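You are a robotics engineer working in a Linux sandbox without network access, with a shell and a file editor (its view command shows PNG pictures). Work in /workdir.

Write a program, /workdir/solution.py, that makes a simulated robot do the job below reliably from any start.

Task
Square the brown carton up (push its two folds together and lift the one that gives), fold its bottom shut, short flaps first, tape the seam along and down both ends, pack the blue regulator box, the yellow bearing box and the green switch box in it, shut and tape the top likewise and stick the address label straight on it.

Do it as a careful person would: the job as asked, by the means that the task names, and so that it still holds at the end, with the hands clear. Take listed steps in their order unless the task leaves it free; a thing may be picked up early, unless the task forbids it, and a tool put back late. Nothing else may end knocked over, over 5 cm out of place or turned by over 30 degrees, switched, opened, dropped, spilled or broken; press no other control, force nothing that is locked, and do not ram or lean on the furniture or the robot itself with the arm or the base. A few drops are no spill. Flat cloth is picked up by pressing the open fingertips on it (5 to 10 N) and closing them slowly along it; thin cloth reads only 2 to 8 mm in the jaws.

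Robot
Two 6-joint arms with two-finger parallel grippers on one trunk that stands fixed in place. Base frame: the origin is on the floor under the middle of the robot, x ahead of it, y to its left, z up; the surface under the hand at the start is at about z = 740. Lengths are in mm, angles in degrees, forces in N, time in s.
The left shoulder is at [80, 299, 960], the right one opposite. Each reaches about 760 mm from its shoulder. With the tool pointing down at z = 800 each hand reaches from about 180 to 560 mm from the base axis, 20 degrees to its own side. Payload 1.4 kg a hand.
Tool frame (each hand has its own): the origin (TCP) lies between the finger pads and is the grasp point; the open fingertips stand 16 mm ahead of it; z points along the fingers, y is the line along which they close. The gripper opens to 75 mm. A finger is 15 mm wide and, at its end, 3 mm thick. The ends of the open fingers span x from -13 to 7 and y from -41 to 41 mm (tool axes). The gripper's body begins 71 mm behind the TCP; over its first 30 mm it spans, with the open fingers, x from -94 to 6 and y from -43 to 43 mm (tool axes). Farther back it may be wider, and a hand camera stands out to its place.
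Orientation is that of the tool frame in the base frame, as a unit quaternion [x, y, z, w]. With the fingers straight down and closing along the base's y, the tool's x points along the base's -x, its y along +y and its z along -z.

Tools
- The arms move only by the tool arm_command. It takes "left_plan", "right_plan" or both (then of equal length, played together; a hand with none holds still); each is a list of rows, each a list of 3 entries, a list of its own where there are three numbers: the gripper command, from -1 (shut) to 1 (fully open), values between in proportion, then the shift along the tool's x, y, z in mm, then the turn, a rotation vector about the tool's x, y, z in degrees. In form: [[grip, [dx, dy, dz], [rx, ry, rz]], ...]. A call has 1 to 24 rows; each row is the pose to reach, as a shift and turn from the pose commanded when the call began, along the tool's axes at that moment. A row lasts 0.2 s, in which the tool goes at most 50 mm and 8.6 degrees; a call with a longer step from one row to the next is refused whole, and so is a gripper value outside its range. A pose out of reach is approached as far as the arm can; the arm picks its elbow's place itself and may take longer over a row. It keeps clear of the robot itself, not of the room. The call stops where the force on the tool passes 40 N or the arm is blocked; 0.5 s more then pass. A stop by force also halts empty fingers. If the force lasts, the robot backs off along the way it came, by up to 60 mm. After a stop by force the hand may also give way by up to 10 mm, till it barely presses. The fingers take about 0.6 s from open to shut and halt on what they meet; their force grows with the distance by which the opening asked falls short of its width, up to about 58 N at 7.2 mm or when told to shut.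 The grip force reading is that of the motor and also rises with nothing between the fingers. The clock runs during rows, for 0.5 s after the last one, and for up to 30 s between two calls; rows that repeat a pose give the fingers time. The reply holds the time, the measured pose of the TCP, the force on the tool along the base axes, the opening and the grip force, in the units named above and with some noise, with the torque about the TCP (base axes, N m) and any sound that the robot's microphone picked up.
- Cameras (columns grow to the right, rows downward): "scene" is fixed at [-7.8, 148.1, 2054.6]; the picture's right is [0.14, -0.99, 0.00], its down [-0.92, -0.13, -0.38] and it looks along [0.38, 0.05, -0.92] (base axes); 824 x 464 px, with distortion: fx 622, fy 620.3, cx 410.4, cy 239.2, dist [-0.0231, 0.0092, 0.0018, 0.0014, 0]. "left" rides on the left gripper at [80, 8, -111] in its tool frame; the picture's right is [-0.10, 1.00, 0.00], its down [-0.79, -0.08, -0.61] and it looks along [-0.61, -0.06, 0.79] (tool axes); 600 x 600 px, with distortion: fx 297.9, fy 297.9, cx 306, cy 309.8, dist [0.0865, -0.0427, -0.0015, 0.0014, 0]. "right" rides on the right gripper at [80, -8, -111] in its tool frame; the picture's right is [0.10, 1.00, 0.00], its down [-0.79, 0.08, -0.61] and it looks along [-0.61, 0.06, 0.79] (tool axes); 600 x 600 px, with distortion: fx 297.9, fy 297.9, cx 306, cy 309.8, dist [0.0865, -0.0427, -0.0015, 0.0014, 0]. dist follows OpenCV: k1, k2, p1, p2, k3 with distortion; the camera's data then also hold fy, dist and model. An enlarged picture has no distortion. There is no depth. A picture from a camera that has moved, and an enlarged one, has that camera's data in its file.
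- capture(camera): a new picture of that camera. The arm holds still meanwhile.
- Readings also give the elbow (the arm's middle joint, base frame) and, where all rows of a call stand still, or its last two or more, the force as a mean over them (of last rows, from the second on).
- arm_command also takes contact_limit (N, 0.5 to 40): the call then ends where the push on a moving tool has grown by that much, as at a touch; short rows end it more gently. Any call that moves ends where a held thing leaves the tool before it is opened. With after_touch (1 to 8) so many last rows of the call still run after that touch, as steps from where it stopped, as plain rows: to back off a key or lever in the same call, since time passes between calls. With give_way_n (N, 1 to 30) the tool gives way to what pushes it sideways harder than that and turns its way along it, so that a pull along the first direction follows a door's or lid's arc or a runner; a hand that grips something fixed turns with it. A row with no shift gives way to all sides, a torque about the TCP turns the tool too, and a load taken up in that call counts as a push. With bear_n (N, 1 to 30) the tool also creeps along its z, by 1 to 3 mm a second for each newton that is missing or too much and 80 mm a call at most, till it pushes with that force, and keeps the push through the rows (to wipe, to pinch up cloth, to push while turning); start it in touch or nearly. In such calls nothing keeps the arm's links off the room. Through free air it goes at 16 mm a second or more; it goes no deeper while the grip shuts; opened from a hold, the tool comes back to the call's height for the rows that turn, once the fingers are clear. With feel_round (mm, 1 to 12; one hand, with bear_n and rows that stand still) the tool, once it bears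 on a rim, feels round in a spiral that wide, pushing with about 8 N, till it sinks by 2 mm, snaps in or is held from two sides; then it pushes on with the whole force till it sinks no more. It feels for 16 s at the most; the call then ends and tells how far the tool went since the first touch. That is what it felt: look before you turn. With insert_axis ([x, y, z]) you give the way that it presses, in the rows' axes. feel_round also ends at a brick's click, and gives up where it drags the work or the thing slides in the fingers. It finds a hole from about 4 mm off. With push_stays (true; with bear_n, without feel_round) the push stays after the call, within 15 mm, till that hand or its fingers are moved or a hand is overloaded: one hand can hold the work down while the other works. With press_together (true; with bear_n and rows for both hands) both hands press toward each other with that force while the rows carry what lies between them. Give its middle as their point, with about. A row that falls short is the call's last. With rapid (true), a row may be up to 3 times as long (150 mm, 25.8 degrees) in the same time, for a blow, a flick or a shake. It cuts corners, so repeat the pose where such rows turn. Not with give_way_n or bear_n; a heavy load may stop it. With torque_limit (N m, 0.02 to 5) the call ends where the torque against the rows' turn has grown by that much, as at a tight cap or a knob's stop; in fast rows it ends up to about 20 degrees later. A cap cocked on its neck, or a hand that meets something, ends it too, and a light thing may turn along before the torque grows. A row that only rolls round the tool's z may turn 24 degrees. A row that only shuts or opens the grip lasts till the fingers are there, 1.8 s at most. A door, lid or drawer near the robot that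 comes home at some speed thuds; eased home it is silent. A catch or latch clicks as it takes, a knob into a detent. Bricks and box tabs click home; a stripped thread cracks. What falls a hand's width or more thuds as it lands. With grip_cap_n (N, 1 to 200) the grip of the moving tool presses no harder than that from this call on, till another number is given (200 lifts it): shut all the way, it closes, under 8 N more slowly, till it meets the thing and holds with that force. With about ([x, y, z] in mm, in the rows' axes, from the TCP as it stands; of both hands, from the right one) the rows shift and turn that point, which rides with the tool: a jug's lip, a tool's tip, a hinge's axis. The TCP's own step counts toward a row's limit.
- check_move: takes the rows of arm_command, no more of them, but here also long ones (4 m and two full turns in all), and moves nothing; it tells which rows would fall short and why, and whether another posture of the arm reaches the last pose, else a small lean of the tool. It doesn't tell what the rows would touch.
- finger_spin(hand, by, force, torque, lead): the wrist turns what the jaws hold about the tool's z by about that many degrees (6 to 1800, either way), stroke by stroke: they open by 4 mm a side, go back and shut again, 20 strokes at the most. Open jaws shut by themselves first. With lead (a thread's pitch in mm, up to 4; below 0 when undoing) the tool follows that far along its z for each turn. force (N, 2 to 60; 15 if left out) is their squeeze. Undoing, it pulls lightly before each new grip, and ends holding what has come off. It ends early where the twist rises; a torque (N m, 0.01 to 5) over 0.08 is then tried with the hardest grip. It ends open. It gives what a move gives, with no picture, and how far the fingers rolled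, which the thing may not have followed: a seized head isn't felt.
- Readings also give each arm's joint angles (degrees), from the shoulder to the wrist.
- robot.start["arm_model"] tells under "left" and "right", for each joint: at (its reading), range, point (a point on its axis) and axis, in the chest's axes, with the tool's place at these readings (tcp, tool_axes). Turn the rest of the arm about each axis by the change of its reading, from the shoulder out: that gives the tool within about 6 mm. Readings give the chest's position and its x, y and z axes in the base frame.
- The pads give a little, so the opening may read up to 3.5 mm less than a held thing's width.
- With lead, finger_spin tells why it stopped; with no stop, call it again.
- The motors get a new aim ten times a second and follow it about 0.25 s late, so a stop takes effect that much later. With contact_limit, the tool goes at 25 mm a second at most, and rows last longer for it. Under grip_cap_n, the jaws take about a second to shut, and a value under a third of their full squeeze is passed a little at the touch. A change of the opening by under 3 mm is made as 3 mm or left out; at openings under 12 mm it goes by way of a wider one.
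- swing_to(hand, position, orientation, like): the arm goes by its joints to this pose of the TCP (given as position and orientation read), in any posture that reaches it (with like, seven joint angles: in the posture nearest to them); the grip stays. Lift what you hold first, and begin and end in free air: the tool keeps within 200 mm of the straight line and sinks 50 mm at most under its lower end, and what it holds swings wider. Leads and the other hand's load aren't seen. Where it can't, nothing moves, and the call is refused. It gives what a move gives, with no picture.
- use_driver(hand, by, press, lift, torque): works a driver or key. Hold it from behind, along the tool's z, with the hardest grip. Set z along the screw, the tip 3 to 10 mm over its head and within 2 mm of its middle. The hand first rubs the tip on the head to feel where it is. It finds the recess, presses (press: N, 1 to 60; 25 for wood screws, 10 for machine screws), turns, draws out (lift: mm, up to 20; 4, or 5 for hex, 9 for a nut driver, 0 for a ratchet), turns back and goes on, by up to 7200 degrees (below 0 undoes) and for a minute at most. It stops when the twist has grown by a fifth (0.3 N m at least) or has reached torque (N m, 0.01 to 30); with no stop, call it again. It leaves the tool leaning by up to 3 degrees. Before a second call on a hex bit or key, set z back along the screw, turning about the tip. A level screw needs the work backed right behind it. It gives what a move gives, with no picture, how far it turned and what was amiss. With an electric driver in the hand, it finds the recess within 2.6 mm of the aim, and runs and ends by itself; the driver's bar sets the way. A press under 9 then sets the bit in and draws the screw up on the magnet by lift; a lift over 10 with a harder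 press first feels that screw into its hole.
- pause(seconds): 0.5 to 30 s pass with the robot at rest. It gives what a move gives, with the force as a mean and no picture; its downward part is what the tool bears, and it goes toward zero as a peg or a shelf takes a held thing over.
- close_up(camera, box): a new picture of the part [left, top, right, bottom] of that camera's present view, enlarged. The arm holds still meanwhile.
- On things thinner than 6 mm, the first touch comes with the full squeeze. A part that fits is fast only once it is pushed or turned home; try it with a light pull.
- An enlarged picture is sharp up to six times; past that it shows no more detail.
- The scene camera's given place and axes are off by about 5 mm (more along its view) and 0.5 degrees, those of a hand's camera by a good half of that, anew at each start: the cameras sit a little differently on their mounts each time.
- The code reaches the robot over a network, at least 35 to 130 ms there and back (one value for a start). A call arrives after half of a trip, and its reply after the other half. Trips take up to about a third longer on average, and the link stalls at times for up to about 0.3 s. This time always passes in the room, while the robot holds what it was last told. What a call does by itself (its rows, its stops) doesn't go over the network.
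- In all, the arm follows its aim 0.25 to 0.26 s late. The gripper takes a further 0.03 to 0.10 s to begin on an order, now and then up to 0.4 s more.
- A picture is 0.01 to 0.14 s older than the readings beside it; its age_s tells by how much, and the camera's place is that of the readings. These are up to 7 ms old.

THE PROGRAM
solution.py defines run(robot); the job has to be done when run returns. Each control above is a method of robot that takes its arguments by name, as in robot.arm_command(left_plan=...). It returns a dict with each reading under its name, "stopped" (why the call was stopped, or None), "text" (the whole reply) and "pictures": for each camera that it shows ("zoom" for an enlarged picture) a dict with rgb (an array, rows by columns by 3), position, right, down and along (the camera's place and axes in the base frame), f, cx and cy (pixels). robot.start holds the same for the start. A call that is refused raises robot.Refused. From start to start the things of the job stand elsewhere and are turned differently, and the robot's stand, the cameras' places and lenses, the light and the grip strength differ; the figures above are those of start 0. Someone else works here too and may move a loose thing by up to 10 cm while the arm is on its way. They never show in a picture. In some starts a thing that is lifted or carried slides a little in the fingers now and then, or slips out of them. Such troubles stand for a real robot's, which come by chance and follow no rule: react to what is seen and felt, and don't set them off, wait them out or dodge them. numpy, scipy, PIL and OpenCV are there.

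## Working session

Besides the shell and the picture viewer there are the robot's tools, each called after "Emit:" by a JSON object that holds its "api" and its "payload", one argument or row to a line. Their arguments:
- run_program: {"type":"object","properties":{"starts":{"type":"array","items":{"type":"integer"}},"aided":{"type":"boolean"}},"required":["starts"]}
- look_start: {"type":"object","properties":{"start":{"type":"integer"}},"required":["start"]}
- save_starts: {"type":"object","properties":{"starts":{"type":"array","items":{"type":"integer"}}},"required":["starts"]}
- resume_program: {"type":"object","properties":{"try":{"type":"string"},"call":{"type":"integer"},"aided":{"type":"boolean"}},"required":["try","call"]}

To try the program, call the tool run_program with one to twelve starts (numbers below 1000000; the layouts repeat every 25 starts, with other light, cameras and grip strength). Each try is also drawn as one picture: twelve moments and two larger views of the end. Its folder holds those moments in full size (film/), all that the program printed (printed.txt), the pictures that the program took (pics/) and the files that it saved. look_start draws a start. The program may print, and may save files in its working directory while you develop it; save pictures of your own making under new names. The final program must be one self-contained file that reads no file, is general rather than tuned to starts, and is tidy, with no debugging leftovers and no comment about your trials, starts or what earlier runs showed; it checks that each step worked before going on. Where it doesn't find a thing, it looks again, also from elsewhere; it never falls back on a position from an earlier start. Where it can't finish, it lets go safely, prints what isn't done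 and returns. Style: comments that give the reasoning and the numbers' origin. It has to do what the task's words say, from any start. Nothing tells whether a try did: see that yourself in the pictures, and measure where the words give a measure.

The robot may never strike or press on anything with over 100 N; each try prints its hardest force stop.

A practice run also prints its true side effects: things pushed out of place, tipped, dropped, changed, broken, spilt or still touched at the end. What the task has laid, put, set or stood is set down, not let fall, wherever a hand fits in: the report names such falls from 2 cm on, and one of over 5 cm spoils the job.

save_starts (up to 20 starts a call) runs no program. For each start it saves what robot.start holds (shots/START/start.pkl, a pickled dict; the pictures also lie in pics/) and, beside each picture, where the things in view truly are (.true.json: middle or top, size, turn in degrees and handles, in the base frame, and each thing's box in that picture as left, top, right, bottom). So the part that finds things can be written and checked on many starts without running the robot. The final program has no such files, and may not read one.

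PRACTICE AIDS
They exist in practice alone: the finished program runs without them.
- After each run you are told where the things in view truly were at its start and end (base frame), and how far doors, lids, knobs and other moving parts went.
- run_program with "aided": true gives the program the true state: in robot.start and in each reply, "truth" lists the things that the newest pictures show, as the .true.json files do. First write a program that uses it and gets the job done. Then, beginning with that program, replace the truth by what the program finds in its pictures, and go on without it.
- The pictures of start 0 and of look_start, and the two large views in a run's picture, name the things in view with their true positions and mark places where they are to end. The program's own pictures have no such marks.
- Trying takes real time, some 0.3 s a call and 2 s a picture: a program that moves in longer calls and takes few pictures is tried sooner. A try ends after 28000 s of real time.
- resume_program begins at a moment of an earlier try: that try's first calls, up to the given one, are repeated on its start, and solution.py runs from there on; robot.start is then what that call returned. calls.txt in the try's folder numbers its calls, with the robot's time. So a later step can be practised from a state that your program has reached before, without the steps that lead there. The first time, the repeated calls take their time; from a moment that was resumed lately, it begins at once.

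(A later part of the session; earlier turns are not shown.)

```bash
cd /workdir; cat src/d_things.py src/e_job.py src/g_run.py
```

```text
# ---------------------------------------------------------------------------- the things

def rectangle(x0, x1, y0, y1, z0, z1=None):
    """A face that is level along x and goes from height z0 at y0 to z1 at y1."""
    z1 = z0 if z1 is None else z1
    return [(x0, y0, z0), (x1, y0, z0), (x1, y1, z1), (x0, y1, z1)]


def cuboid(centre, size):
    square = np.array(rectangle(-1, 1, -1, 1, 1))
    sides = [np.roll(square * (1, 1, s), k, axis=1) for k in range(3) for s in (1, -1)]
    return np.array(sides) * size / 2 + centre


def face_points(faces, shares=(0.15, 0.5, 0.85)):
    weights = [((1 - u) * (1 - v), u * (1 - v), u * v, (1 - u) * v) for u in shares for v in shares]
    return (np.array(weights) @ faces).reshape(-1, 3)


# The middles of both arms' reach and of the left one's, round which things are first sought.
AHEAD, LEFT = (480, 0, 0), (480, 380, 0)


class Thing:
    """A rigid thing on a level surface. `values` holds its x, y and yaw as last seen."""

    spacing = 8  # mm between the points on its outline
    spread = (40, 40, 20)  # how far its values may be from a guess
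    enough, plenty = 0.5, 0.7  # shares of the outline that have to agree, and that end a search

    def __init__(self, name, colour, local, height, values):
        self.name, self.colour, self.local, self.height = name, colour, np.array(local), height
        self.values = np.array(values, float)

    @property
    def frame(self):
        return spot(*self.values[:3], self.height)

    def faces(self, values):
        return at(spot(*values[:3], self.height), self.local)

    def probes(self, values):
        """Points with weights: above 0 where the colour should show, below where it should not."""
        points = face_points(self.faces(values))
        return points, np.ones(len(points))

    def block(self):
        """A box round the thing, as its pose and half sizes."""
        corners = at(inverse(self.frame), self.faces(self.values)).reshape(-1, 3)
        low, high = corners.min(0), corners.max(0)
        return self.frame @ pose((low + high) / 2), (high - low) / 2


class Box(Thing):
    spacing = 6
    enough, plenty = 0.4, 0.6  # the stickers leave little colour at the ends

    def __init__(self, name, size):
        self.size, self.width = np.array(size), size[1]
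        self.balls = np.array([(0, 0, 0, norm(self.size) / 2)])
        super().__init__(name, name.split()[0], cuboid(0, self.size), TABLE + size[2] / 2, LEFT)

    def probes(self, values):
        points = face_points(self.faces(values), (0.08, 0.92))
        return points, np.ones(len(points))


class Gun(Thing):
    """The tape gun on its side: x to its nose, z up. Its red hub and handle are what is sought."""

    ROLLER = np.array([141.5, -50.5, 0])  # the pressing roller's middle; its radius is 12
    WEIGHT, MASS_CENTRE = 4.7, (20, 0, 0)
    width = 20  # of the handle
    balls = np.array([(-135, -17, 0, 22), (-95, -17, 0, 22), (-55, -17, 0, 22), (39, 9.5, 0, 60),
                      (105, -25, 0, 30), (138, -45, 0, 30)])

    def __init__(self):
        rim = [(39 + 36 * cosd(a), 9.5 + 36 * sind(a), 24) for a in np.arange(0, 390, 15)]
        hub = [[(39, 9.5, 24), *rim[i:i + 3]] for i in range(0, 24, 2)]
        handle = cuboid((-87, -17, 0), np.array([131, 20, 34]))
        super().__init__("tape gun", "red", [*hub, *handle], TABLE + 29, AHEAD)

    def probes(self, values):
        # Without the places beside the handle and round the hub, any big red thing would do.
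        red = face_points(self.local, (0.3, 0.7))
        beside = [(x, y, 0) for x in range(-150, -20, 12) for y in (-42, 8)]
        beside += [(39 + 50 * cosd(a), 9.5 + 50 * sind(a), 24) for a in range(0, 360, 12)]
        weights = np.r_[np.ones(len(red)), -np.ones(len(beside))]
        return at(spot(*values[:3], self.height), np.vstack([red, beside])), weights

    def block(self):
        return self.frame, np.array([154, 63, 29])


class Label(Thing):
    """The label, x along it. On its dark feeder, the end toward -x stands out by 30 mm."""

    LENGTH, FEEDER = 114, 75  # the feeder's height
    width, balls = 0, np.array([(0, 0, -15, 45), (40, 0, -30, 40)])  # it droops from the jaws
    enough, plenty = 0.4, 0.55  # the free end does not stand out from the table

    def __init__(self, values=AHEAD, height=TABLE + FEEDER):
        super().__init__("label", "pale", [rectangle(-57, 57, -38, 38, 0)], height, values)

    def probes(self, values):
        ring = [(x, y, 0) for x in range(-20, 71, 18) for y in (-48, 48)]
        ring += [(70, y, 0) for y in range(-36, 37, 18)]
        inside = face_points(self.local, (0.04, 0.35, 0.65, 0.96))
        signs = np.r_[np.ones(len(inside)), -np.ones(len(ring))]
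        return at(spot(*values[:3], self.height), np.vstack([inside, ring])), signs

    def block(self):
        return self.frame @ pose((14, 0, -37)), np.array([72, 60, 38])


# The carton, measured in the pictures: its creases run round 240 x 170, the board is 3 thick, the
# long walls are 102 high and the end walls 94, and all flaps are 85 long.
LONG, WIDE, FLAP = 240, 170, 85
HALF_LENGTH, HALF_WIDTH, HALF_HEIGHT = 123.5, 88, 52.5  # outside, when shut
FLAPS = ("near", "far", "left", "right")


class FlatCarton(Thing):
    """The flat carton. Its frame lies under the middle of the lower long wall, x along the tube.

    That wall ends at the left fold (y = 120); the right fold is at y = -290.
    """

    spacing = 12
    enough, plenty = 0.6, 0.8

    def __init__(self, values=AHEAD):
        faces = [rectangle(-51, 51, -290, -50, 13), rectangle(-47, 47, -50, 120, 13, 7.5)]
        for s in (1, -1):
            faces += [rectangle(51 * s, 136 * s, -287, -53, 13),
                      rectangle(47 * s, 132 * s, -47, 117, 13, 7.5),
                      rectangle(51 * s, 136 * s, -47, 117, 3)]
        super().__init__("carton", "board", faces, TABLE, values)

    def probes(self, values):
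        x, y = np.mgrid[-150:151:30, -310:141:30]
        points = np.dstack([x, y, np.full(x.shape, 10)]).reshape(-1, 3)
        inside = (abs(points[:, 0]) < 136) & (abs(points[:, 1] + 85) < 205)
        return at(spot(*values[:3]), points), np.where(inside, 1, -1)


class Carton(Thing):
    """The opened carton. Values: x, y, yaw, the angle of its corners and those of four flaps.

    Standing, its frame lies on the upper flaps as they will be when shut, y along the seam, and
    the flaps are the upper ones. Lying, it is that of the flat carton, and they are those toward
    the robot. Flap angles count from upright (0) to shut (90).
    """

    spacing = 12
    enough, plenty = 0.55, 0.75

    def __init__(self, values, lying=False, other_end=0, taped=False):
        self.name, self.colour, self.values = "carton", "board", np.array(values, float)
        self.lying, self.other_end, self.taped = lying, other_end, taped
        self.height = TABLE if lying else TABLE + HALF_HEIGHT + (HALF_HEIGHT if other_end else 136)
        # Tape makes it rigid; without it the corners are soft.
        corners = 1 if taped or other_end else 30 if lying else 8
        self.spread = (40, 40, 20, corners) + ((1, 1, 1, 1) if taped else (20, 20, 6, 6))

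    def but(self, place=None, **flaps):
        """The same carton at another x, y and yaw, or with other flap angles."""
        angles = [flaps.get(flap, self.angle(flap)) for flap in FLAPS]
        values = [*(self.values[:3] if place is None else place), self.values[3], *angles]
        return Carton(values, self.lying, self.other_end, self.taped)

    def angle(self, flap):
        return self.values[4 + FLAPS.index(flap)]

    @staticmethod
    def walls(corner):
        """Each wall's middle, the way in from it, and its half width and half height."""
        across = np.array([sind(corner), -cosd(corner), 0])
        inward = np.cross(across, Z)
        return {"near": (-across * WIDE / 2, X, LONG / 2, 51), "far": (across * WIDE / 2, -X, LONG / 2, 51),
                "left": (Y * LONG / 2, inward, WIDE / 2, 47),
                "right": (-Y * LONG / 2, -inward, WIDE / 2, 47)}

    def tube(self, values):
        """The pose of the tube's middle; z points to the working end."""
        if self.lying:
            middle = (0, -WIDE / 2 * cosd(values[3]), 3 + WIDE / 2 * sind(values[3]))
            return spot(*values[:3]) @ pose(middle, rot(Y, -90))
        return spot(*values[:3], self.height - HALF_HEIGHT)

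    def faces(self, values):
        faces = []
        for (middle, inward, half, high), angle in zip(self.walls(values[3]).values(), values[4:]):
            side = np.cross(inward, Z)
            outer, edge = middle - 2.5 * inward, (half + 2) * side
            faces.append([outer + u * edge + v * high * Z for u, v in ((-1, -1), (1, -1), (1, 1), (-1, 1))])
            for up, a in ((Z, angle), (-Z, self.other_end)):
                crease, edge = middle - 1.5 * inward + high * up, (half - 2) * side
                flap = FLAP * (sind(a) * inward + cosd(a) * up)
                faces.append([crease - edge, crease + edge, crease + edge + flap, crease - edge + flap])
        return at(self.tube(values), faces)

    def crease(self, flap):
        """The middle of an upper flap's crease, and the level way in from it."""
        middle, inward, _, high = self.walls(self.values[3])[flap]
        tube = self.tube(self.values)
        return at(tube, middle - 1.5 * inward + high * Z), tube[:3, :3] @ inward


# ---------------------------------------------------------------------------- looking, and starting over

class Unfinished(Exception):
    """A step has failed too often for the job to go on."""


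class Job:
    """What is known about the things, with the means to look at them and to repeat a step."""

    def __init__(self, robot):
        self.arms = Arms(robot, Calibration())
        self.scene = View("scene", robot.start["pictures"]["scene"], self.arms)
        self.carton, self.gun, self.label = FlatCarton(), Gun(), Label()
        self.gun_home = None
        self.boxes = [Box("blue regulator box", (75, 55, 40)), Box("yellow bearing box", (52, 52, 30)),
                      Box("green switch box", (70, 40, 34))]
        self.held = both(lambda side: None)  # a thing, and the tool's pose in that thing's frame
        self.expected = []  # what the carton may have become since the last look
        self.seen, self.seen_after = [], None  # the last pictures; the move before the last look

    def do(self, step, *arguments, tries=4):
        """Call a step till it returns True. It does so only when it sees its aim reached."""
        for _ in range(tries + 1):
            try:
                if step(self, *arguments):
                    return
            except Setback as setback:
                print(f"{step.__name__}: {setback}")
                self.recover()
        raise Unfinished(step.__name__)

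    def picture(self, camera):
        return View(camera, self.arms.call("capture", camera=camera)["pictures"][camera], self.arms)

    def views(self, thing, radius=100):
        """Pictures from each camera that faces the thing's surroundings; the far one enlarges."""
        T, half = thing.block()
        pixels = self.scene.project(at(T, cuboid(0, 2 * (half + (radius, radius, 0))).reshape(-1, 3)))
        size = self.scene.rgb.shape[1::-1]
        box = np.clip([np.fmin.reduce(pixels), np.fmax.reduce(pixels)], 0, size)
        views = []
        if (box[1] - box[0]).min() > 40:
            reply = self.arms.call("close_up", camera="scene", box=box.astype(int).ravel().tolist())
            views.append(View("scene", reply["pictures"]["zoom"], self.arms))
        for side in SIDES:
            hand = self.arms.where(side)
            ray = at(inverse(hand), T[:3, 3]) - HAND_CAMERA
            # Under a load the wrist bends by degrees that the readings do not show.
            free = not self.held[side] and gap(hand, self.arms.goal(side))[0] < 25
            if free and unit(ray) @ SIGHT > cosd(40) and norm(ray) < 750:
                views.append(self.picture(side))
        for view in views if thing.name != "carton" else ():
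            view.hide_behind(*self.arms.blocks["carton"], T[2, 3] + half[2] + 10)
        self.seen = views
        return views

    def sight(self, *things, radius=130, turn=40):
        """Which of these is seen with the hands where they are, now with its values; or None."""
        views = self.views(things[0], radius)
        if not views:
            return None
        support, values, thing = locate(things, views, radius, turn)
        if support < thing.enough:
            return None
        thing.values = values
        self.arms.blocks[thing.name] = thing.block()
        return thing

    def find(self, *things, radius=130, turn=40):
        """Like `sight`, but if need be a free hand goes to look: there, nearer, farther and aside."""
        centre = things[0].block()[0][:3, 3]
        free = [side for side in SIDES if not self.held[side]]
        side = max(free, key=lambda side: SIGN[side] * centre[1])
        thing = self.sight(*things, radius=radius, turn=turn)
        for shift, swing in ((0, 0), (-120, 0), (120, 0), (0, 40), (0, -40)):
            if thing is None:
                self.arms.travel(**{side: viewpoint(side, centre + shift * X, swing)})
                thing = self.sight(*things, radius=radius + 60, turn=turn)
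        if thing is None:
            raise Setback(f"the {things[0].name} is not to be seen")
        return thing

    def expect(self, *cartons):
        """Say what an action will make of the carton. The next look tells whether it did."""
        self.expected = list(cartons)
        self.arms.blocks["expected"] = cartons[0].block()

    def look(self):
        """The carton, as seen with the hands out of the way."""
        self.arms.rest()
        if self.seen_after != self.arms.moves:
            self.carton = self.find(*self.expected, self.carton)
            self.expected, self.seen_after = [], self.arms.moves
            self.arms.blocks.pop("expected", None)
        return self.carton

    def confirm(self, thing):
        """A glance just before the touch, since a thing may be moved while the arm is on its way."""
        before = thing.values
        if self.sight(thing) and norm(thing.values[:2] - before[:2]) > 15:
            raise Setback(f"the {thing.name} has been moved")
        thing.values = before

    def take(self, side, thing, grasp):
        self.held[side] = thing, grasp
        self.arms.carried[side] = moved_balls(inverse(grasp), thing.balls)
        self.arms.blocks.pop(thing.name, None)

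    def let_go(self, side, opening):
        """Open the jaws; what they held is taken to lie where the hand has brought it."""
        thing, grasp = self.held[side]
        T = self.arms.where(side) @ inverse(grasp)
        thing.values = np.array([*T[:2, 3], yaw_of(T)])
        self.held[side], self.arms.carried[side] = None, np.zeros((0, 4))
        self.arms.blocks[thing.name] = thing.block()
        self.arms.fingers(side, opening)

    def back_off(self, side):
        """Take one hand out of whatever it touches, along its fingers and then upward."""
        arms = self.arms
        if self.held[side] and arms.opening(side) < self.held[side][0].width / 2:
            print(f"the {self.held[side][0].name} has slipped out of the fingers")
            self.let_go(side, 45)
        if not self.held[side] and 1 < arms.opening(side) < 20:
            arms.fingers(side, 25)
        T = arms.where(side)
        if max(gap(T, REST[side])) > 30:
            T = T if self.held[side] else T @ pose((0, 0, -30))
            arms.move(speed=80, **{side: [T, leaned(side, raised(T, 70))]})

    def recover(self):
        """Get the hands clear and empty after a setback, as far as that can be done."""
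        for action, side in itertools.product((Job.back_off, put_away), SIDES):
            for _ in range(2):
                try:
                    action(self, side)
                    break
                except Setback as setback:
                    print(f"while getting the {side} hand free: {setback}")


# ---------------------------------------------------------------------------- the job

FOLDING_PLACE = (440, -30, 10)  # any nearer, the hand on the near flap would meet the trunk


def plan(job):
    """The parts of the job in their order, each with its steps and their arguments."""
    blue, yellow, green = job.boxes
    shut = [(place, *FOLDING_PLACE), (fold_long_flap, "near"), (fold_long_flap, "far")]
    return {
        "square the carton up": [(find_carton,), (calibrate,), (find_tools,), (move_gun, GUN_PARK),
                                 (drag_flat,), (calibrate,), (open_up,), (square_up,)],
        "fold its bottom shut": [(stand_up,), (fold_short_flaps,), *shut],
        "tape its bottom": [(tape,)],
        # The short flaps have to swing in between the boxes' ends, so all stand in the middle,
        # the yellow one on the blue. The bottom's two layers are 6 mm thick.
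        "pack the boxes": [(place, 440, -10, 0), (tumble,), (pack, blue, -32, 7),
                           (pack, yellow, -35, 46), (pack, green, 35, 5)],
        "fold its top shut": [(fold_short_flaps,), *shut],
        "tape its top": [(tape,)],
        "stick the label on": [(place, *LABELLING_PLACE), (peel_label,), (stick_label,)],
        "put the tape gun back": [(return_gun,)],
    }


def return_gun(job):
    return job.gun_home is None or move_gun(job, job.gun_home)


def run(robot):
    job = Job(robot)
    parts = plan(job)
    try:
        for part in list(parts):
            for step in parts[part]:
                job.do(*step)
            del parts[part]
        job.arms.rest()
    except (Unfinished, Setback) as reason:
        print(f"Stopped at {reason}. Not done: {', '.join(parts) or 'nothing'}.")
        job.recover()
```

```bash
cd /workdir; sed -n 1,380p src/f_steps.py
```

```text
# ---------------------------------------------------------------------------- getting ready
# A step looks first and returns True if its aim is reached. Otherwise it acts, and `Job.do`
# calls it again.

# Camera place, point looked at and roll for the left hand, mirrored for the right one. Of the
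# poses in reach, these leave the least doubt about the fingertips: about 1.3 mm.
CALIBRATION_POSES = (((370, 220, 940), (460, 70), 0), ((290, 320, 990), (520, -130), -120),
                     ((460, 90, 1020), (500, 140), -20), ((450, 380, 940), (550, 20), 40),
                     ((430, 180, 1080), (420, 170), 0), ((340, 300, 910), (550, -50), -20))


def find_carton(job):
    job.arms.rest()
    return job.find(job.carton, radius=450, turn=70)


def calibrate(job):
    """Fit cameras and joint offsets to the flat carton's outline, seen from many postures."""
    def posture(side, eye, target, roll):
        mirror = np.array([1, SIGN[side], 1])
        return looking(eye * mirror, (*target, TABLE) * mirror, roll * SIGN[side])

    arms, carton = job.arms, job.look()
    before = job.seen
    views = []
    for left, right in zip(CALIBRATION_POSES, CALIBRATION_POSES[::-1]):
        arms.travel(left=posture("left", *left), right=posture("right", *right),
                    jaws=both(lambda side: 75))
        views += [job.picture(side) for side in SIDES]
    place = carton.frame
    if gap(place, job.look().frame)[0] > 8:
        raise Setback("the carton was moved meanwhile")
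    support, values = fit(carton, carton.values, before + views, calibrate=True)
    if support < carton.enough:
        raise Setback("the pictures of the carton disagree")
    carton.values = values
    return True


def find_tools(job):
    job.find(job.label, radius=560, turn=60)
    job.gun_home = job.find(job.gun, radius=620, turn=180).frame
    return True


# ---------------------------------------------------------------------------- handling the tape gun

def gun_grasp(x, z, backward=False, lean=0):
    return pose((x, -17, z), rot(Y, -lean) @ axes(-Z, X if backward else -X))


# The right wrist can hold the gun upright over the seam only with the backward grasp, and reaches
# that grasp only when the nose points to the right. So the gun waits that way, beside the work.
PLAIN_GRASP = gun_grasp(-66, -3)
TAPING_GRASP = gun_grasp(-34, -5, backward=True, lean=9)
GUN_PARK = spot(430, -470, -90, Gun().height)


def holding_gun(job, G, *loads):
    """The command that holds the gun at G against its weight and other loads."""
    weight = at(G, Gun.MASS_CENTRE), -Gun.WEIGHT * Z
    return bearing("right", G @ job.held["right"][1], weight, *loads)


def grip(job, side, thing, grasp, opening, force, height):
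    """Take a thing that lies on the table, with a last look at it from just above."""
    arms = job.arms
    planned = thing.frame
    arms.travel(jaws={side: opening}, **{side: leaned(side, raised(planned @ grasp, height))})
    job.sight(thing)
    if (np.array(gap(planned, thing.frame)) > (20, 10)).any():
        raise Setback(f"the {thing.name} has been moved")
    arms.settle(side, thing.frame @ grasp, speed=100)
    if abs(arms.fingers(side, 0, force) - thing.width) > 7:
        arms.fingers(side, opening)
        raise Setback(f"the jaws did not get the {thing.name}")
    job.take(side, thing, grasp)


def take_gun(job, grasp):
    grip(job, "right", job.gun, grasp, 50, 200, 70)
    job.arms.move(right=holding_gun(job, raised(job.gun.frame, 45)), speed=100)


def put_gun(job, G):
    arms, grasp = job.arms, job.held["right"][1]
    arms.travel(right=holding_gun(job, raised(G, 45)))
    arms.move(right=[holding_gun(job, raised(G, 15)), holding_gun(job, G), G @ grasp], speed=60)
    job.let_go("right", 50)
    arms.move(right=leaned("right", raised(G @ grasp, 70)))


def move_gun(job, G):
    distance, angle = gap(job.find(job.gun, turn=180).frame, G)
    if distance < 25 and angle < 10:
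        return True
    take_gun(job, PLAIN_GRASP)
    put_gun(job, G)


def put_away(job, side):
    """Set down what a hand still holds after a setback. The label would stick, so it stays."""
    thing, grasp = job.held[side] or (None, None)
    if isinstance(thing, Gun):
        put_gun(job, GUN_PARK)
    elif isinstance(thing, Box):
        put_box_down(job)


# ---------------------------------------------------------------------------- squaring the carton up

SHUT = both(lambda side: 0)


def drag_flat(job):
    """Draw the flat carton to where both hands reach it and nothing is in their way."""
    arms, carton = job.arms, job.look()
    # 154 is the carton's half depth and a finger's width; the left hand needs 130 mm beside it.
    goal = spot(min(445, job.label.values[0] - Label.LENGTH / 2 - 154), 50)
    start = carton.frame
    distance, angle = gap(start, goal)
    if distance < 20 and angle < 5:
        return True
    if abs(start[1, 3] - goal[1, 3]) > 40:
        # Sideways first, so as not to shove the boxes that stand beyond it.
        goal[0, 3] = min(goal[0, 3], start[0, 3])
    # The soft arms and the fingers' creep leave it a fifth of the way behind, 25 mm at most.
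    way = goal[:3, 3] - start[:3, 3]
    beyond = pose(unit(way) * min(25, 10 + norm(way) / 5)) @ goal

    def on_top(side, F, height, force=0):
        place = at(F, (-25, 35 if side == "left" else -170, 12 + height))
        T = with_point(place, F[:3, :3] @ rot(X, -15 * SIGN[side]) @ DOWN)
        return pressing(side, leaned(side, T), -force * Z)

    arms.travel(jaws=SHUT, **both(lambda side: on_top(side, start, 70)))
    job.confirm(carton)
    job.expect(FlatCarton((*goal[:2, 3], 0)))
    arms.move(speed=50, **both(lambda side: [on_top(side, start, 0), on_top(side, start, 0, 5)]))
    arms.move(speed=60, turn=15, **both(lambda side: [
        on_top(side, blend(start, beyond, t), 0, 5) for t in (0.25, 0.5, 0.75, 1)]))
    arms.move(**both(lambda side: on_top(side, beyond, 70)))


def stop_finger(F, lean=45, aside=0, height=0):
    """The left hand's shut fingers on the table, as a stop just beside the left fold."""
    return F @ with_point((0, 127 + aside, height), rot(X, -lean) @ DOWN)


FORWARD = rot(Y, -20) @ DOWN  # the right hand has to reach out to come to the carton's middle


def open_up(job):
    """Push the two folds together and lift the right one, till the flat carton springs open."""
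    arms, carton = job.arms, job.look()
    if isinstance(carton, Carton) and carton.values[3] > 20:
        return True
    F = carton.frame

    def stop(push, lean=45):
        # The table's friction takes the rest of the push.
        return pressing("left", stop_finger(F, lean), F[:3, :3] @ (0, -0.7 * push, -6))

    def finger(inward, height, lean=0):
        return F @ with_point((0, inward - 290, height + 2), rot(X, lean) @ FORWARD)

    def pushing(inward, height, push, lean=0, sunk=0):
        toward_stop = F[:3, :3] @ unit((0, LONG + WIDE - inward, -height))
        return pressing("right", finger(inward + 2, height - sunk, lean), push * toward_stop, (-3, 0, 10))

    def lift(height, push):
        inward = (LONG + WIDE) * (1 - unit((LONG + WIDE, height))[0])
        arms.move(left=stop(push), right=pushing(inward, height, push, -5), speed=50)
        return norm(at(arms.where("left"), FINGERTIP) - at(arms.where("right"), FINGERTIP))

    def arc(corner, push):
        # The finger slides down the wall as that comes upright, so that it keeps to the corner.
        share = ramp(corner, 30, 80)
        return pushing(WIDE * (1 - cosd(corner)), WIDE * sind(corner), push, 8 - 16 * share, 14 * share)

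    arms.travel(left=stop_finger(F, height=70), right=finger(-22, 70), jaws=SHUT)
    job.confirm(carton)
    job.expect(*[Carton([*carton.values[:3], corner, 0, 0, 0, 0], lying=True) for corner in (40, 20)])
    arms.move(left=stop_finger(F, height=18), right=finger(-22, 18))
    arms.move(left=stop_finger(F, height=-16), right=finger(-22, -6), speed=30)
    arms.move(right=[finger(-22, -2), finger(12, -2)], speed=30)
    lift(40, 5)
    for push in (24, 32):
        span = lift(40, 10)
        # So near its dead centre it takes about 20 N, and more if the finger meets the lower
        # layer first. Hence the fold is lifted only just off the table till it gives.
        lift(40, push)
        lift(80, 20)
        if lift(110, 10) < span - 12:  # open by 40 degrees, the folds are 24 mm nearer
            break
    else:
        lift(3, 3)
        raise Setback("the folds did not give")
    arms.move(left=stop(4, 50), right=[arc(corner, 5) for corner in (55, 70, 85, 95, 105)], speed=60)
    arms.move(right=[arc(corner, 0) for corner in (90, 75, 60, 45, 35)] + [finger(-5, 150)], speed=80)
    arms.move(left=[stop_finger(F, 50, 15, 10), stop_finger(F, 40, 60, 130)])


def astride(F, corner, dip, half=30):
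    """The right hand's open jaws astride the right fold, pointing `dip` below level."""
    fold = np.array([-LONG / 2 - WIDE * cosd(corner), 2 + WIDE * sind(corner)])
    across, wall = np.array([sind(dip), cosd(dip)]), -np.array([sind(corner), cosd(corner)])
    # One fingertip lies on the upper wall, the other on the right wall once that is steep enough.
    normal = wall if corner > dip else -across
    middle = np.linalg.solve([(0, 1), normal], [fold[1] + 3 - half * across[1],
                                                3 + normal @ (fold + half * across)])
    return F @ with_point((0, *middle), rot(X, 90 - dip) @ FORWARD)


def square_up(job):
    """The walls spring back by 44 degrees from where they are held, so hold them at 135."""
    arms, carton = job.arms, job.look()
    F, start = carton.frame, carton.values[3]
    if start > 83:
        return True

    def hand(corner, share=1):
        # Inward as long as the wall is low, downward past upright: that way the carton stays put.
        force = (0, np.interp(corner, (0, 30, 60, 90, 130), (4, 4, 5, 3, 0)),
                 -np.interp(corner, (0, 30, 60, 90, 120, 150), (0, 1, 3, 6, 4, 3)))
        T = astride(F, corner, np.interp(corner, (90, 150), (64, 77)))
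        return pressing("right", T, share * F[:3, :3] @ force)

    arms.travel(left=stop_finger(F, 50, 3, 70), right=pose((0, -20, 35)) @ hand(start, 0),
                jaws={"left": 0, "right": 60})
    job.confirm(carton)
    job.expect(*[Carton([*carton.values[:3], corner, 0, 0, 0, 0], lying=True) for corner in (90, 70)])
    arms.move(left=stop_finger(F, 50, 3, 18))
    arms.move(left=stop_finger(F, 50, 3, -16), speed=30)
    arms.move(right=[pose((0, -15, 0)) @ hand(start, 0), hand(start, 0)]
              + [hand(corner) for corner in np.linspace(start + 5, 95, 6)], speed=50)
    arms.move(left=[stop_finger(F, 50, 25, 10), stop_finger(F, 30, 130, 130)])
    # The creases give with a time constant of 3 s. The last 6 degrees only press on the stop.
    arms.move(right=[hand(corner) for corner in (110, 125, 135, 141)], speed=40, wait=11)
    away = pose((0, -40, 60)) @ hand(85, 0)
    try:
        arms.move(right=[hand(corner, 0) for corner in (135, 120, 105, 90)] + [away], speed=60)
    except Setback:  # the robot takes the fold's leaving the open jaws for a slip
        arms.move(right=away, speed=60)


def stand_up(job):
    """Lift the lying tube by the upper bottom flap, draw it near and roll it onto its far end."""
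    arms, carton = job.arms, job.look()
    if not carton.lying:
        return True
    x, y, yaw = 435, 10, 15  # where both hands reach the short flaps
    half = 51 + FLAP
    lying_edge = at(carton.frame, (half, 0, 0))
    standing_edge = at(spot(x, y, yaw), (-HALF_WIDTH, 0, 0))

    def tube(way, height, tilt):
        """The tube's middle with its lower far edge so far on its way, and tilted about it."""
        edge = lying_edge + (standing_edge - lying_edge) * way + height * Z
        heading = carton.values[2] + (yaw - carton.values[2]) * way ** 2
        return with_point(edge, rot(Z, heading) @ rot(Y, tilt), (half, 0, -HALF_WIDTH))

    def pinch(K, bend):
        """The left hand on the flap, which is bent up so that the wrist stays in its range."""
        flap = K[:3, :3] @ rot(Y, bend) @ -X
        return pose(at(K, (-51, 35, 86.5)) + 60 * flap, axes(-flap, K[:3, 1]))

    def rim(K, R, depth, low):
        """The open jaws round the flap's edge."""
        return pose(at(K, (-half, 35, 86.5)) + R @ (0, low, depth), R)

    first = raised(rim(tube(0, 0, 0), pinch(tube(0, 0, 0), 25)[:3, :3], 15, 0), 8)
    arms.travel(left=pose((-35, 0, 15)) @ first, jaws={"left": 75})
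    job.confirm(carton)
    job.expect(Carton([x, y + 20, yaw, 85, 0, 0, 0, 0]))
    arms.move(left=first, speed=60)
    arms.move(left=pinch(tube(0, 0, 5), 20), jaws={"left": 0}, speed=50, wait=0.8)
    if not 0.8 < arms.opening("left") < 7:
        raise Setback("the jaws did not get the flap")
    # Hanging from the flap it slopes by 50 degrees; set on its edge, it goes over at 57.
    arms.move(left=[pinch(tube(*stage), bend) for stage, bend in (
        ((0.1, 0, 20), 18), ((0.35, 5, 35), 15), ((0.6, 12, 45), 10), ((1, 12, 50), 8))], speed=80)
    arms.move(left=[pinch(tube(1, -5, 50), 8), pinch(tube(1, -5, 62), -2)], speed=40)
    # It rolls on inside the open jaws; a flap that was bent inward would block the short ones.
    R = pinch(tube(1, 0, 60), 0)[:3, :3]
    arms.move(left=rim(tube(1, 0, 63), R, 25, 0), jaws={"left": 37.5}, wait=0.4)
    arms.move(left=[rim(tube(1, 0, tilt), R, 25, -15) for tilt in (70, 80, 90)], speed=50)
    last = rim(tube(1, 0, 90), R, 25, 0)
    arms.move(left=last, jaws={"left": 75}, wait=0.4)
    arms.move(left=[leaned("left", last @ pose((0, 0, -back))) for back in (30, 60)])


# ---------------------------------------------------------------------------- sliding and turning it

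def clamp(side, K, half, gap=0, force=0, bear=0, pitch=None, lean=25):
    """A hand's shut fingertips on one of two opposite walls, on the y axis of K."""
    s = SIGN[side]
    if pitch is None:  # the hand on the far side has to reach out more
        pitch = np.interp(-s * yaw_of(K), (-50, 0, 50), (-8, -30, -50))
    point = (-3, -3 * s, 16)
    T = K @ with_point((0, s * (half + gap), 0), rot(Y, pitch) @ rot(X, -s * lean) @ DOWN, point)
    return pressing(side, T, -s * force * K[:3, 1] + bear * Z, point)


def place(job, x, y, yaw):
    """Slide the standing carton between two fingertips; a wide turn takes several holds."""
    arms, carton = job.arms, job.look()
    turn = yaw - carton.values[2]
    if norm(carton.values[:2] - (x, y)) < 15 and abs(turn) < 6:
        return True
    # The line between the fingertips can lie within 55 degrees of the base's y.
    holds = [(np.clip(axis + turn, -55, 55) - axis, axis, half)
             for quarter, half in ((0, HALF_LENGTH), (90, HALF_WIDTH))
             for axis in [wrap(carton.values[2] + quarter, 180)] if abs(axis) < 62]
    turn, axis, half = min(holds, key=lambda hold: abs(turn - hold[0]))
    # Tape is slippery, so the end walls are taken beside its lane.
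    offset = pose((-35 if half == HALF_LENGTH else 0, 0, 0))
    start = spot(*carton.values[:2], axis, carton.height - 30)
    end = spot(x, y, axis + turn, carton.height - 30)
    force = 5 if carton.other_end else 3.5  # packed, it is heavier

    def hand(side, K, gap=0, force=0, height=0):
        return clamp(side, raised(K @ offset, height), half, gap, force)

    arms.travel(jaws=SHUT, **both(lambda side: hand(side, start, 30, height=75)))
    job.confirm(carton)
    job.expect(carton.but((x, y, carton.values[2] + turn)))
    arms.move(**both(lambda side: hand(side, start, 20)))
    arms.move(speed=50, **both(lambda side: [hand(side, start), hand(side, start, 0, force)]))
    arms.move(speed=100, turn=30, **both(lambda side: [
        hand(side, blend(start, end, t), 0, force) for t in np.linspace(0, 1, 10)[1:]]))
    arms.move(speed=80, **both(lambda side: hand(side, end, 20)))
    arms.move(**both(lambda side: hand(side, end, 30, height=75)))


def tumble(job):
    """Turn the carton a quarter over, by letting it swing between two fingertips off its middle."""
    arms, carton = job.arms, job.look()
    if carton.other_end and not carton.lying:
        return True
    x, y = carton.tube(carton.values)[:2, 3]
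    yaw = carton.values[2]
    if carton.lying:
        # Held at the open end, it comes upright. The rows are x, height and the hands' pitch.
        way = ((-57, 100, -45), (-57, 135, -22), (-57, 165, 0), (-30, 145, 0), (0, 125, 0), (0, 107, -8))
        after = Carton([x, y, yaw, 90, 0, 0, 0, 0], other_end=90)
    else:
        # Held near the robot, it comes to lie with the open end that way.
        way = ((-45, 135, -48), (-45, 180, -25), (-45, 208, -12), (-20, 180, -12), (20, 160, -12),
               (20, 135, -12))
        after = Carton([x + 25, y, yaw, 90, 0, 0, 0, 0], lying=True, other_end=90)

    def hand(side, row, gap=0, force=0, bear=0, height=0):
        K = spot(x, y, yaw) @ pose((row[0], 0, row[1] + height))
        return clamp(side, K, HALF_LENGTH, gap, force, bear, row[2], 40)

    arms.travel(jaws=SHUT, **both(lambda side: hand(side, way[0], 30, height=100)))
    job.confirm(carton)
    job.expect(after)
    arms.move(**both(lambda side: hand(side, way[0], 15)))
    # 10 N on each wall carry its 1.2 N surely, and still let it turn.
    arms.move(speed=50, **both(lambda side: [hand(side, way[0], 0, force) for force in (0, 3, 10)]))
    arms.move(speed=60, wait=0.6, **both(lambda side: [hand(side, row, 0, 10, 1) for row in way[1:3]]))
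    arms.move(speed=60, **both(lambda side: [
        hand(side, row, 0, 10, bear) for row, bear in zip(way[3:], (0.8, 0.5, 0))]))
    arms.move(speed=80, **both(lambda side: hand(side, way[-1], 25)))
    arms.move(**both(lambda side: hand(side, way[-1], 40, height=100)))


# ---------------------------------------------------------------------------- folding the flaps

def edge_force(inward, angle, stiffness):
    """The force on a flap's edge that holds it at this angle.

    A crease (N m per radian) yields past 11 degrees, to 0.36 of its stiffness. The untaped
    carton shears under any level push, so the force is as nearly downward as 7.5 N allow.
    """
    bend = max(angle, 6)
```

```bash
cd /workdir; sed -n 380,710p src/f_steps.py
```

```text
    bend = max(angle, 6)
    across = stiffness * np.radians(min(bend, 11 + 0.36 * (bend - 11))) / FLAP * 1000
    along = min(across * cosd(angle) / sind(max(angle, 1)), np.sqrt(max(7.5 ** 2 - across ** 2, 0)))
    return (across * (cosd(angle) * inward - sind(angle) * Z)
            - max(along, 0) * (sind(angle) * inward + cosd(angle) * Z))


def on_edge(side, carton, flap, angle, share=1, height=0, yaw=0, lane=0):
    """A hand with the straight side of its shut fingers across a flap's edge."""
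    crease, inward = carton.crease(flap)
    outward = sind(angle) * Z - cosd(angle) * inward
    edge = crease + FLAP * (sind(angle) * inward + cosd(angle) * Z) + 1.5 * min(1, angle / 45) * outward
    if flap == "far":  # it can only be drawn toward the hand
        heading, slant = -inward, np.interp(angle, (0, 40, 90), (68, 62, 52))
    else:
        heading, slant = inward, np.interp(angle, (0, 45, 90, 112, 135, 150), (78, 72, 60, 50, 34, 22))
    R = rot(Z, yaw) @ axes(sind(slant) * heading - cosd(slant) * Z, -Z)
    point = np.subtract(FINGER_BACK, (0, 0, np.interp(angle, (0, 90), (20, 14))))
    T = with_point(edge + height * Z + lane * carton.frame[:3, 0], R, point)
    force = edge_force(inward, angle, 1.15 if flap in ("near", "far") else 0.72)
    return pressing(side, T, share * force, point)


def fold_short_flaps(job):
    """Fold both at once, so that their pushes cancel, and as far in as they go."""
    arms, carton = job.arms, job.look()
    if min(carton.angle("left"), carton.angle("right")) > 70:
        return True

    def hand(side, angle, share=1, height=0):
        yaw = SIGN[side] * np.interp(angle, (30, 90), (20, 6))
        # Over the packed boxes the fingers have room only beyond the middle.
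        return on_edge(side, carton, side, angle, share, height, yaw, 20 if carton.other_end else 0)

    arms.travel(jaws=SHUT, **both(lambda side: hand(side, 0, 0, 40)))
    job.confirm(carton)
    job.expect(carton.but(left=88, right=88))
    arms.move(speed=30, **both(lambda side: [hand(side, 0, 0, -5), hand(side, 0)]))
    # Held for 7 s at their stop, they spring back just to level and let the long flaps pass.
    angles = (10, 20, 30, 45, 60, 75, 90, 105, 120, 130, 138)
    arms.move(speed=50, wait=7, **both(lambda side: [hand(side, angle) for angle in angles]))
    arms.move(speed=100, **both(lambda side: [hand(side, angle, 0, 3) for angle in (138, 120, 100, 80)]
                                + [hand(side, 60, 0, 70)]))


def fold_long_flap(job, flap):
    """Fold it shut once. It springs back half way, low enough for one hand to shut both."""
    arms, carton = job.arms, job.look()
    start = carton.angle(flap)
    if start > 38:
        return True
    side, yaw = ("right", 15) if flap == "near" else ("left", -30)

    def hand(angle, share=1, height=0):
        return {side: on_edge(side, carton, flap, angle, share, height, yaw)}

    def way(angles, *manner):
        return {side: [hand(angle, *manner)[side] for angle in angles]}

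    start = max(start, 0)
    arms.travel(jaws={side: 0}, **hand(start, 0, 45))
    job.confirm(carton)
    job.expect(carton.but(**{flap: 48}), carton.but(**{flap: 25}))
    arms.move(**hand(start, 0, 15))
    arms.move(speed=40, **hand(start, 0, -5))
    angles = [start] + [angle for angle in (5, 10, 15, 20, 30, 40, 50, 60, 70, 80, 90) if angle > start]
    arms.move(speed=50, wait=4, **way(angles))
    arms.move(**way((80, 60, 40), 0, 10))
    arms.move(**hand(30, 0, 50))


# ---------------------------------------------------------------------------- taping

TAPING_PLACE = (425, -50, 17)  # here the gun reaches from the right end wall to the far edge


def holder(S, height, force=0, across=0):
    """The left hand, its jaws across the seam. It also leans against the gun, which would tip the carton."""
    point = (-5, 0, 16)
    R = S[:3, :3] @ rot(X, -np.interp(height, (0, 90), (20, 32))) @ axes(-Z, Y)
    return pressing("left", with_point(at(S, (across, 60, height)), R, point),
                    -force * (Z + S[:3, 1] / 7), point)


def hold_shut(job, carton):
    """Press both long flaps down with the left hand, one finger on each, beside the tape's lane."""
    arms, S = job.arms, carton.frame
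    between_edges = FLAP * (sind(carton.angle("near")) - sind(carton.angle("far"))) / 2
    arms.travel(left=holder(S, 95), jaws={"left": 75})
    job.confirm(carton)
    stages = [(45, 0, 75), (30, 4, 72), (20, 10, 66), (8, 18, 60)]  # height, force and opening
    if carton.taped:
        stages = [(-4, 0, 56), (0, 8, 56)]
    arms.settle("left", holder(S, stages[0][0] + 25, 0, between_edges))
    # The creases need 12 N; the rest keeps the carton from sliding under the gun.
    for height, force, opening in stages + [(0, 27, 56)]:
        arms.move(left=holder(S, height, force, between_edges * height / 45), jaws={"left": opening},
                  speed=60)
    if at(inverse(S) @ arms.where("left"), FINGERTIP)[2] > 12:
        raise Setback("the long flaps do not go down")


def run_gun(job, S):
    """Roll tape up the right end wall and along the seam, and cut it at the far edge."""
    arms = job.arms
    seam = S[:3, 1]
    wall = -HALF_LENGTH - 12  # the roller's middle when it touches the wall

    def roller_at(along, height, lean, push=0, down=0):
        """The gun nose down, its handle `lean` ahead; the roller pushes along the seam and down."""
        place = at(S, (across, along, height))
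        G = with_point(place, axes(np.cross(Z, seam), -sind(lean) * seam - cosd(lean) * Z), Gun.ROLLER)
        return holding_gun(job, G, (place, down * Z - push * seam))

    def roller():
        return at(inverse(S) @ arms.where("right") @ inverse(TAPING_GRASP), Gun.ROLLER)

    across = 5  # the gun's weight bends the wrist, which brings the roller so much nearer
    arms.travel(right=roller_at(wall - 40, 20, -12))
    # The tape takes hold only within 15 mm of the seam; it is then heard to rip off the roll.
    for across in (5, 17, -7):
        arms.move(right=[roller_at(wall - 25, height, -12) for height in (-15, -65)], speed=80)
        arms.move(right=[roller_at(wall, -65, -12), roller_at(wall, -65, -12, 5)], speed=30)
        wall = roller()[1]
        arms.move(right=[roller_at(wall, height, -12, 6.5) for height in (-65, -15)], speed=40)
        if arms.heard("rip"):
            break
    # At the top edge the push would fling the roller off the carton, so it creeps up and eases.
    for height in range(-8, 35, 6):
        arms.move(right=roller_at(wall, height, -12, np.interp(height, (-8, 10), (5, 2))), speed=30)
        if roller()[2] > 5:
            break
    arms.move(right=[roller_at(-112, 13, -8, 1, 1), roller_at(-105, 11, -5, 0, 6),
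                     roller_at(-40, 11, 5, 0, 6)], speed=40)
    if roller()[1] < -70:
        raise Setback("the gun did not get over the edge")
    # By now the tape holds the flaps, and the left hand is in the way.
    arms.move(left=[holder(S, 0), pose(20 * seam) @ holder(S, 50)], speed=60)
    arms.rest("left")
    arms.move(right=roller_at(105, 11, 5, 0, 6), speed=60)
    # As the roller drops over the edge, the blade behind it comes down on the tape.
    arms.move(right=[roller_at(140, 11, 5, 0, 3)] + [roller_at(142, -12, 5, 0, down) for down in (2, 6)],
              speed=40)
    arms.move(right=[roller_at(145, 40, 5), roller_at(0, 70, 0)], speed=80)


def colour_on(views, colour, points, normal):
    """The share of a flat patch that shows a colour, in the picture that shows most of it."""
    shares = [0]
    for view in views:
        seen = sample(view.map(colour), view.project(points))[:, 0]
        if unit(view.place()[:3, 3] - points.mean(0)) @ normal > 0.3 and np.isfinite(seen).mean() > 0.5:
            shares.append(np.nanmean(seen))
    return max(shares)


def tape_seen(job):
    """Whether tape lies down the right end wall, along the seam and down the left end wall."""
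    S = job.carton.frame
    seam = [(0, along, 0) for along in range(-115, 116, 10)]
    right, left = [[(x, s * HALF_LENGTH, -depth) for x in (-6, 6) for depth in range(6, 37, 6)]
                   for s in (-1, 1)]
    return [colour_on(job.seen, "tape", at(S, points), normal) > 0.7
            for points, normal in ((right, -S[:3, 1]), (seam, Z), (left, S[:3, 1]))]


def tape(job):
    """The gun lays tape well only up a wall, so each end gets a stroke, with a half turn between."""
    job.do(place, *TAPING_PLACE)
    right, seam, left = tape_seen(job)
    if right and seam and left:
        return True
    if right and job.carton.taped:
        job.carton.values[2] += 180  # it looks the same both ways round
        job.do(place, *TAPING_PLACE, tries=6)
    job.do(move_gun, GUN_PARK)
    carton = job.look()
    hold_shut(job, carton)
    shut = Carton([*carton.values[:4], 90, 90, 90, 90], other_end=carton.other_end, taped=True)
    job.expect(shut)
    job.sight(shut)
    take_gun(job, TAPING_GRASP)
    run_gun(job, shut.frame)
    put_gun(job, GUN_PARK)


# ---------------------------------------------------------------------------- packing

PACKING_PLACE = (395, 100, 0)  # near the left shoulder, or the hand would not reach over the rim


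def box_grasp(box):
    """The most upright grasp of a box that the left arm reaches, and its tilt; or None."""
    height = box.size[2] / 2
    turns = range(0, 360, 90 if box.size[0] == box.size[1] else 180)
    choices = itertools.product(range(-55, 56, 5), range(-15, 16, 5), (0, 8, -8), turns)
    for tilt, crook, skew, turn in sorted(choices, key=lambda c: np.abs(c[:3]) @ (0.1, 0.25, 0.2)):
        # The fingertips stay 4 mm above the table; the box aligns itself between the jaws.
        grasp = pose((0, 0, max(height - 14, 20 - height) + 0.4 * abs(crook)),
                     rot(Z, turn + skew) @ rot(X, crook) @ DOWN @ rot(Y, tilt))
        if min(margin("left", raised(box.frame @ grasp, up)) for up in (0, 50)) > 3:
            return grasp, tilt
    return None, None


def draw_nearer(job, box):
    """Hook the fingers over the far upper edge of a box that is out of reach and pull it in."""
    arms, B = job.arms, box.frame
    outward = unit((B[:3, 3] - arm_base("left")) * (1, 1, 0))
    reach = (box.size[:2] / 2 / (np.abs(outward @ B[:3, :2]) + 1e-6)).min()
    point = (7, 0, 2)
    T = with_point(at(B, (0, 0, box.size[2] / 2)) + (reach + 8) * outward,
                   axes(sind(50) * outward - cosd(50) * Z, -outward), point)
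    pulled = pose(-115 * outward) @ T
    arms.travel(left=pose(45 * Z - 15 * outward) @ T, jaws={"left": 25})
    job.confirm(box)
    arms.move(left=[raised(T, 10), T, pressing("left", T, -2 * Z, point)], speed=50)
    arms.move(left=pressing("left", pulled, -2 * Z - 2 * outward, point), speed=60)
    box.values[:2] -= 100 * outward[:2]
    arms.move(left=[pose(8 * outward + 10 * Z) @ pulled, raised(pulled, 60)])


def put_box_down(job):
    """Set the held box down where it can be taken from straight above, well clear of the rest."""
    arms = job.arms
    box, grasp = job.held["left"]
    places = [spot(x, y, yaw, box.height) for x in range(370, 481, 20) for y in range(300, 441, 20)
              for yaw in (0, 90, 180, 270)]
    places = [B for B in places if (B @ grasp)[1, 1] > 0.9 and margin("left", B @ grasp) > 3]
    B = max(places, key=lambda B: min(
        [norm(np.maximum(np.abs(at(inverse(T), B[:3, 3])) - half, 0)) for T, half in arms.blocks.values()]
        + [110]) - 0.1 * B[0, 3])
    arms.travel(left=leaned("left", raised(B @ grasp, 50)))
    arms.move(left=B @ grasp, speed=60)
    job.let_go("left", 75)
    arms.move(left=leaned("left", raised(B @ grasp, 60)))


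def pack(job, box, lane, floor):
    """Set a box into the carton, `lane` beyond its middle and `floor` above the table."""
    arms = job.arms
    job.do(place, *PACKING_PLACE)
    grasp, tilt = box_grasp(job.find(box, radius=300, turn=90))
    if grasp is None:
        return draw_nearer(job, box)
    # 20 N hold it surely and do not dent it.
    grip(job, "left", box, grasp, 75, 20, 50)
    arms.move(left=raised(box.frame @ grasp, 50))
    if tilt:  # a tilted hand would not fit into the carton
        return put_box_down(job)
    # The hand is 86 mm wide, so it leans toward the carton's middle.
    crook = -8 * np.sign(lane)
    T = spot(*job.carton.values[:3]) @ pose((lane, 0, floor + box.size[2] / 2 + grasp[2, 3] + 2),
                                             rot(Y, crook) @ axes(-Z, Y))
    above = [leaned("left", pose((*T[:2, 3], TABLE + up), T[:3, :3])) for up in (232, 140)]
    arms.travel(left=above[0])
    job.confirm(job.carton)
    arms.move(left=[above[1], raised(T, 15)], speed=120)
    arms.move(left=T, speed=40)
    job.let_go("left", arms.opening("left") + 7)
    arms.move(left=[T @ pose((0, 0, -35)), *above[::-1]], speed=120)
    # Glare may take all colour from its top, but without the box the board would show there.
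    top = at(raised(box.frame, floor), face_points(box.local[:1]))
    return colour_on([job.picture("left")], "board", top, Z) < 0.4


# ---------------------------------------------------------------------------- the label

LABELLING_PLACE = (405, 190, 0)  # leaves the right arm room to lie level behind the label


def at_label(L, along, pitch, height):
    """The right hand, nearly level, its jaws above and below the label's plane."""
    return L @ pose((along, 0, height), rot(Y, pitch) @ axes(X, Y))


def peel_label(job):
    """Pinch the end that stands out of the feeder and draw the label straight off."""
    arms, label = job.arms, job.label
    end = -Label.LENGTH / 2
    if job.held["right"]:
        arms.rest("right")
        job.views(label)
        if colour_on(job.seen, "pale", at(label.frame, face_points(label.local, (0.4, 0.6, 0.8))), Z) < 0.3:
            return True
        job.held["right"], arms.carried["right"] = None, np.zeros((0, 4))
    L = job.find(label).frame
    arms.travel(right=at_label(L, end - 63, 10, 60), jaws={"right": 30})
    job.confirm(label)
    arms.settle("right", at_label(L, end - 40, 10, 5))
    arms.settle("right", at_label(L, end, 10, 5), speed=50)
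    arms.fingers("right", 0, 200)
    job.take("right", label, at_label(pose(), end, 10, 0))
    arms.move(right=[at_label(L, end - back, 10, height)
                     for back, height in ((33, 8), (73, 15), (113, 25), (133, 90))], speed=40)
    arms.blocks["feeder"] = label.block()


def stick_label(job):
    """Lay the label along the middle of the near long flap and press it on with the left hand."""
    arms, S = job.arms, job.carton.frame
    L = S @ pose((-FLAP / 2, 0, 0), rot(Z, 90))
    end = -Label.LENGTH / 2

    def thumb(along, height, force=0):
        R = S[:3, :3] @ rot(X, -25) @ axes(-Z, Y)
        return pressing("left", with_point(at(L, (along, 0, height)), R), -force * Z)

    if not job.held["right"]:
        arms.rest()
        label = job.find(Label((*L[:2, 3], yaw_of(L)), L[2, 3]), radius=60)
        if abs(wrap(label.values[2] - yaw_of(L), 180)) > 8:
            raise Unfinished("the label is on, but askew")
        return True
    # It droops by 20 degrees, and is drawn 15 mm toward the hand as it is laid down.
    arms.travel(right=at_label(L, end + 37, 25, 110))
    job.confirm(job.carton)
    arms.settle("right", at_label(L, end + 37, 25, 85), speed=50)
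    arms.move(right=[at_label(L, end + ahead, 25, height)
                     for ahead, height in ((26, 50), (18, 28), (15, 10))], speed=30)
    arms.travel(left=thumb(35, 60), jaws={"left": 45})
    arms.move(left=[thumb(35, 10), thumb(35, 0), thumb(35, 0, 8)], speed=50)
    job.held["right"], arms.carried["right"] = None, np.zeros((0, 4))
    arms.fingers("right", 12)
    arms.move(right=[at_label(L, end - 15, 25, 16), at_label(L, end - 40, 25, 40)], speed=30)
    arms.move(right=at_label(L, end - 130, 25, 90))
    arms.move(left=[thumb(35, 0), thumb(35, 25)] + [
        thumb(along, height, force) for along in (0, -40)
        for height, force in ((25, 0), (0, 0), (0, 8), (0, 0), (25, 0))], speed=50)
    arms.move(left=thumb(-40, 80))
```

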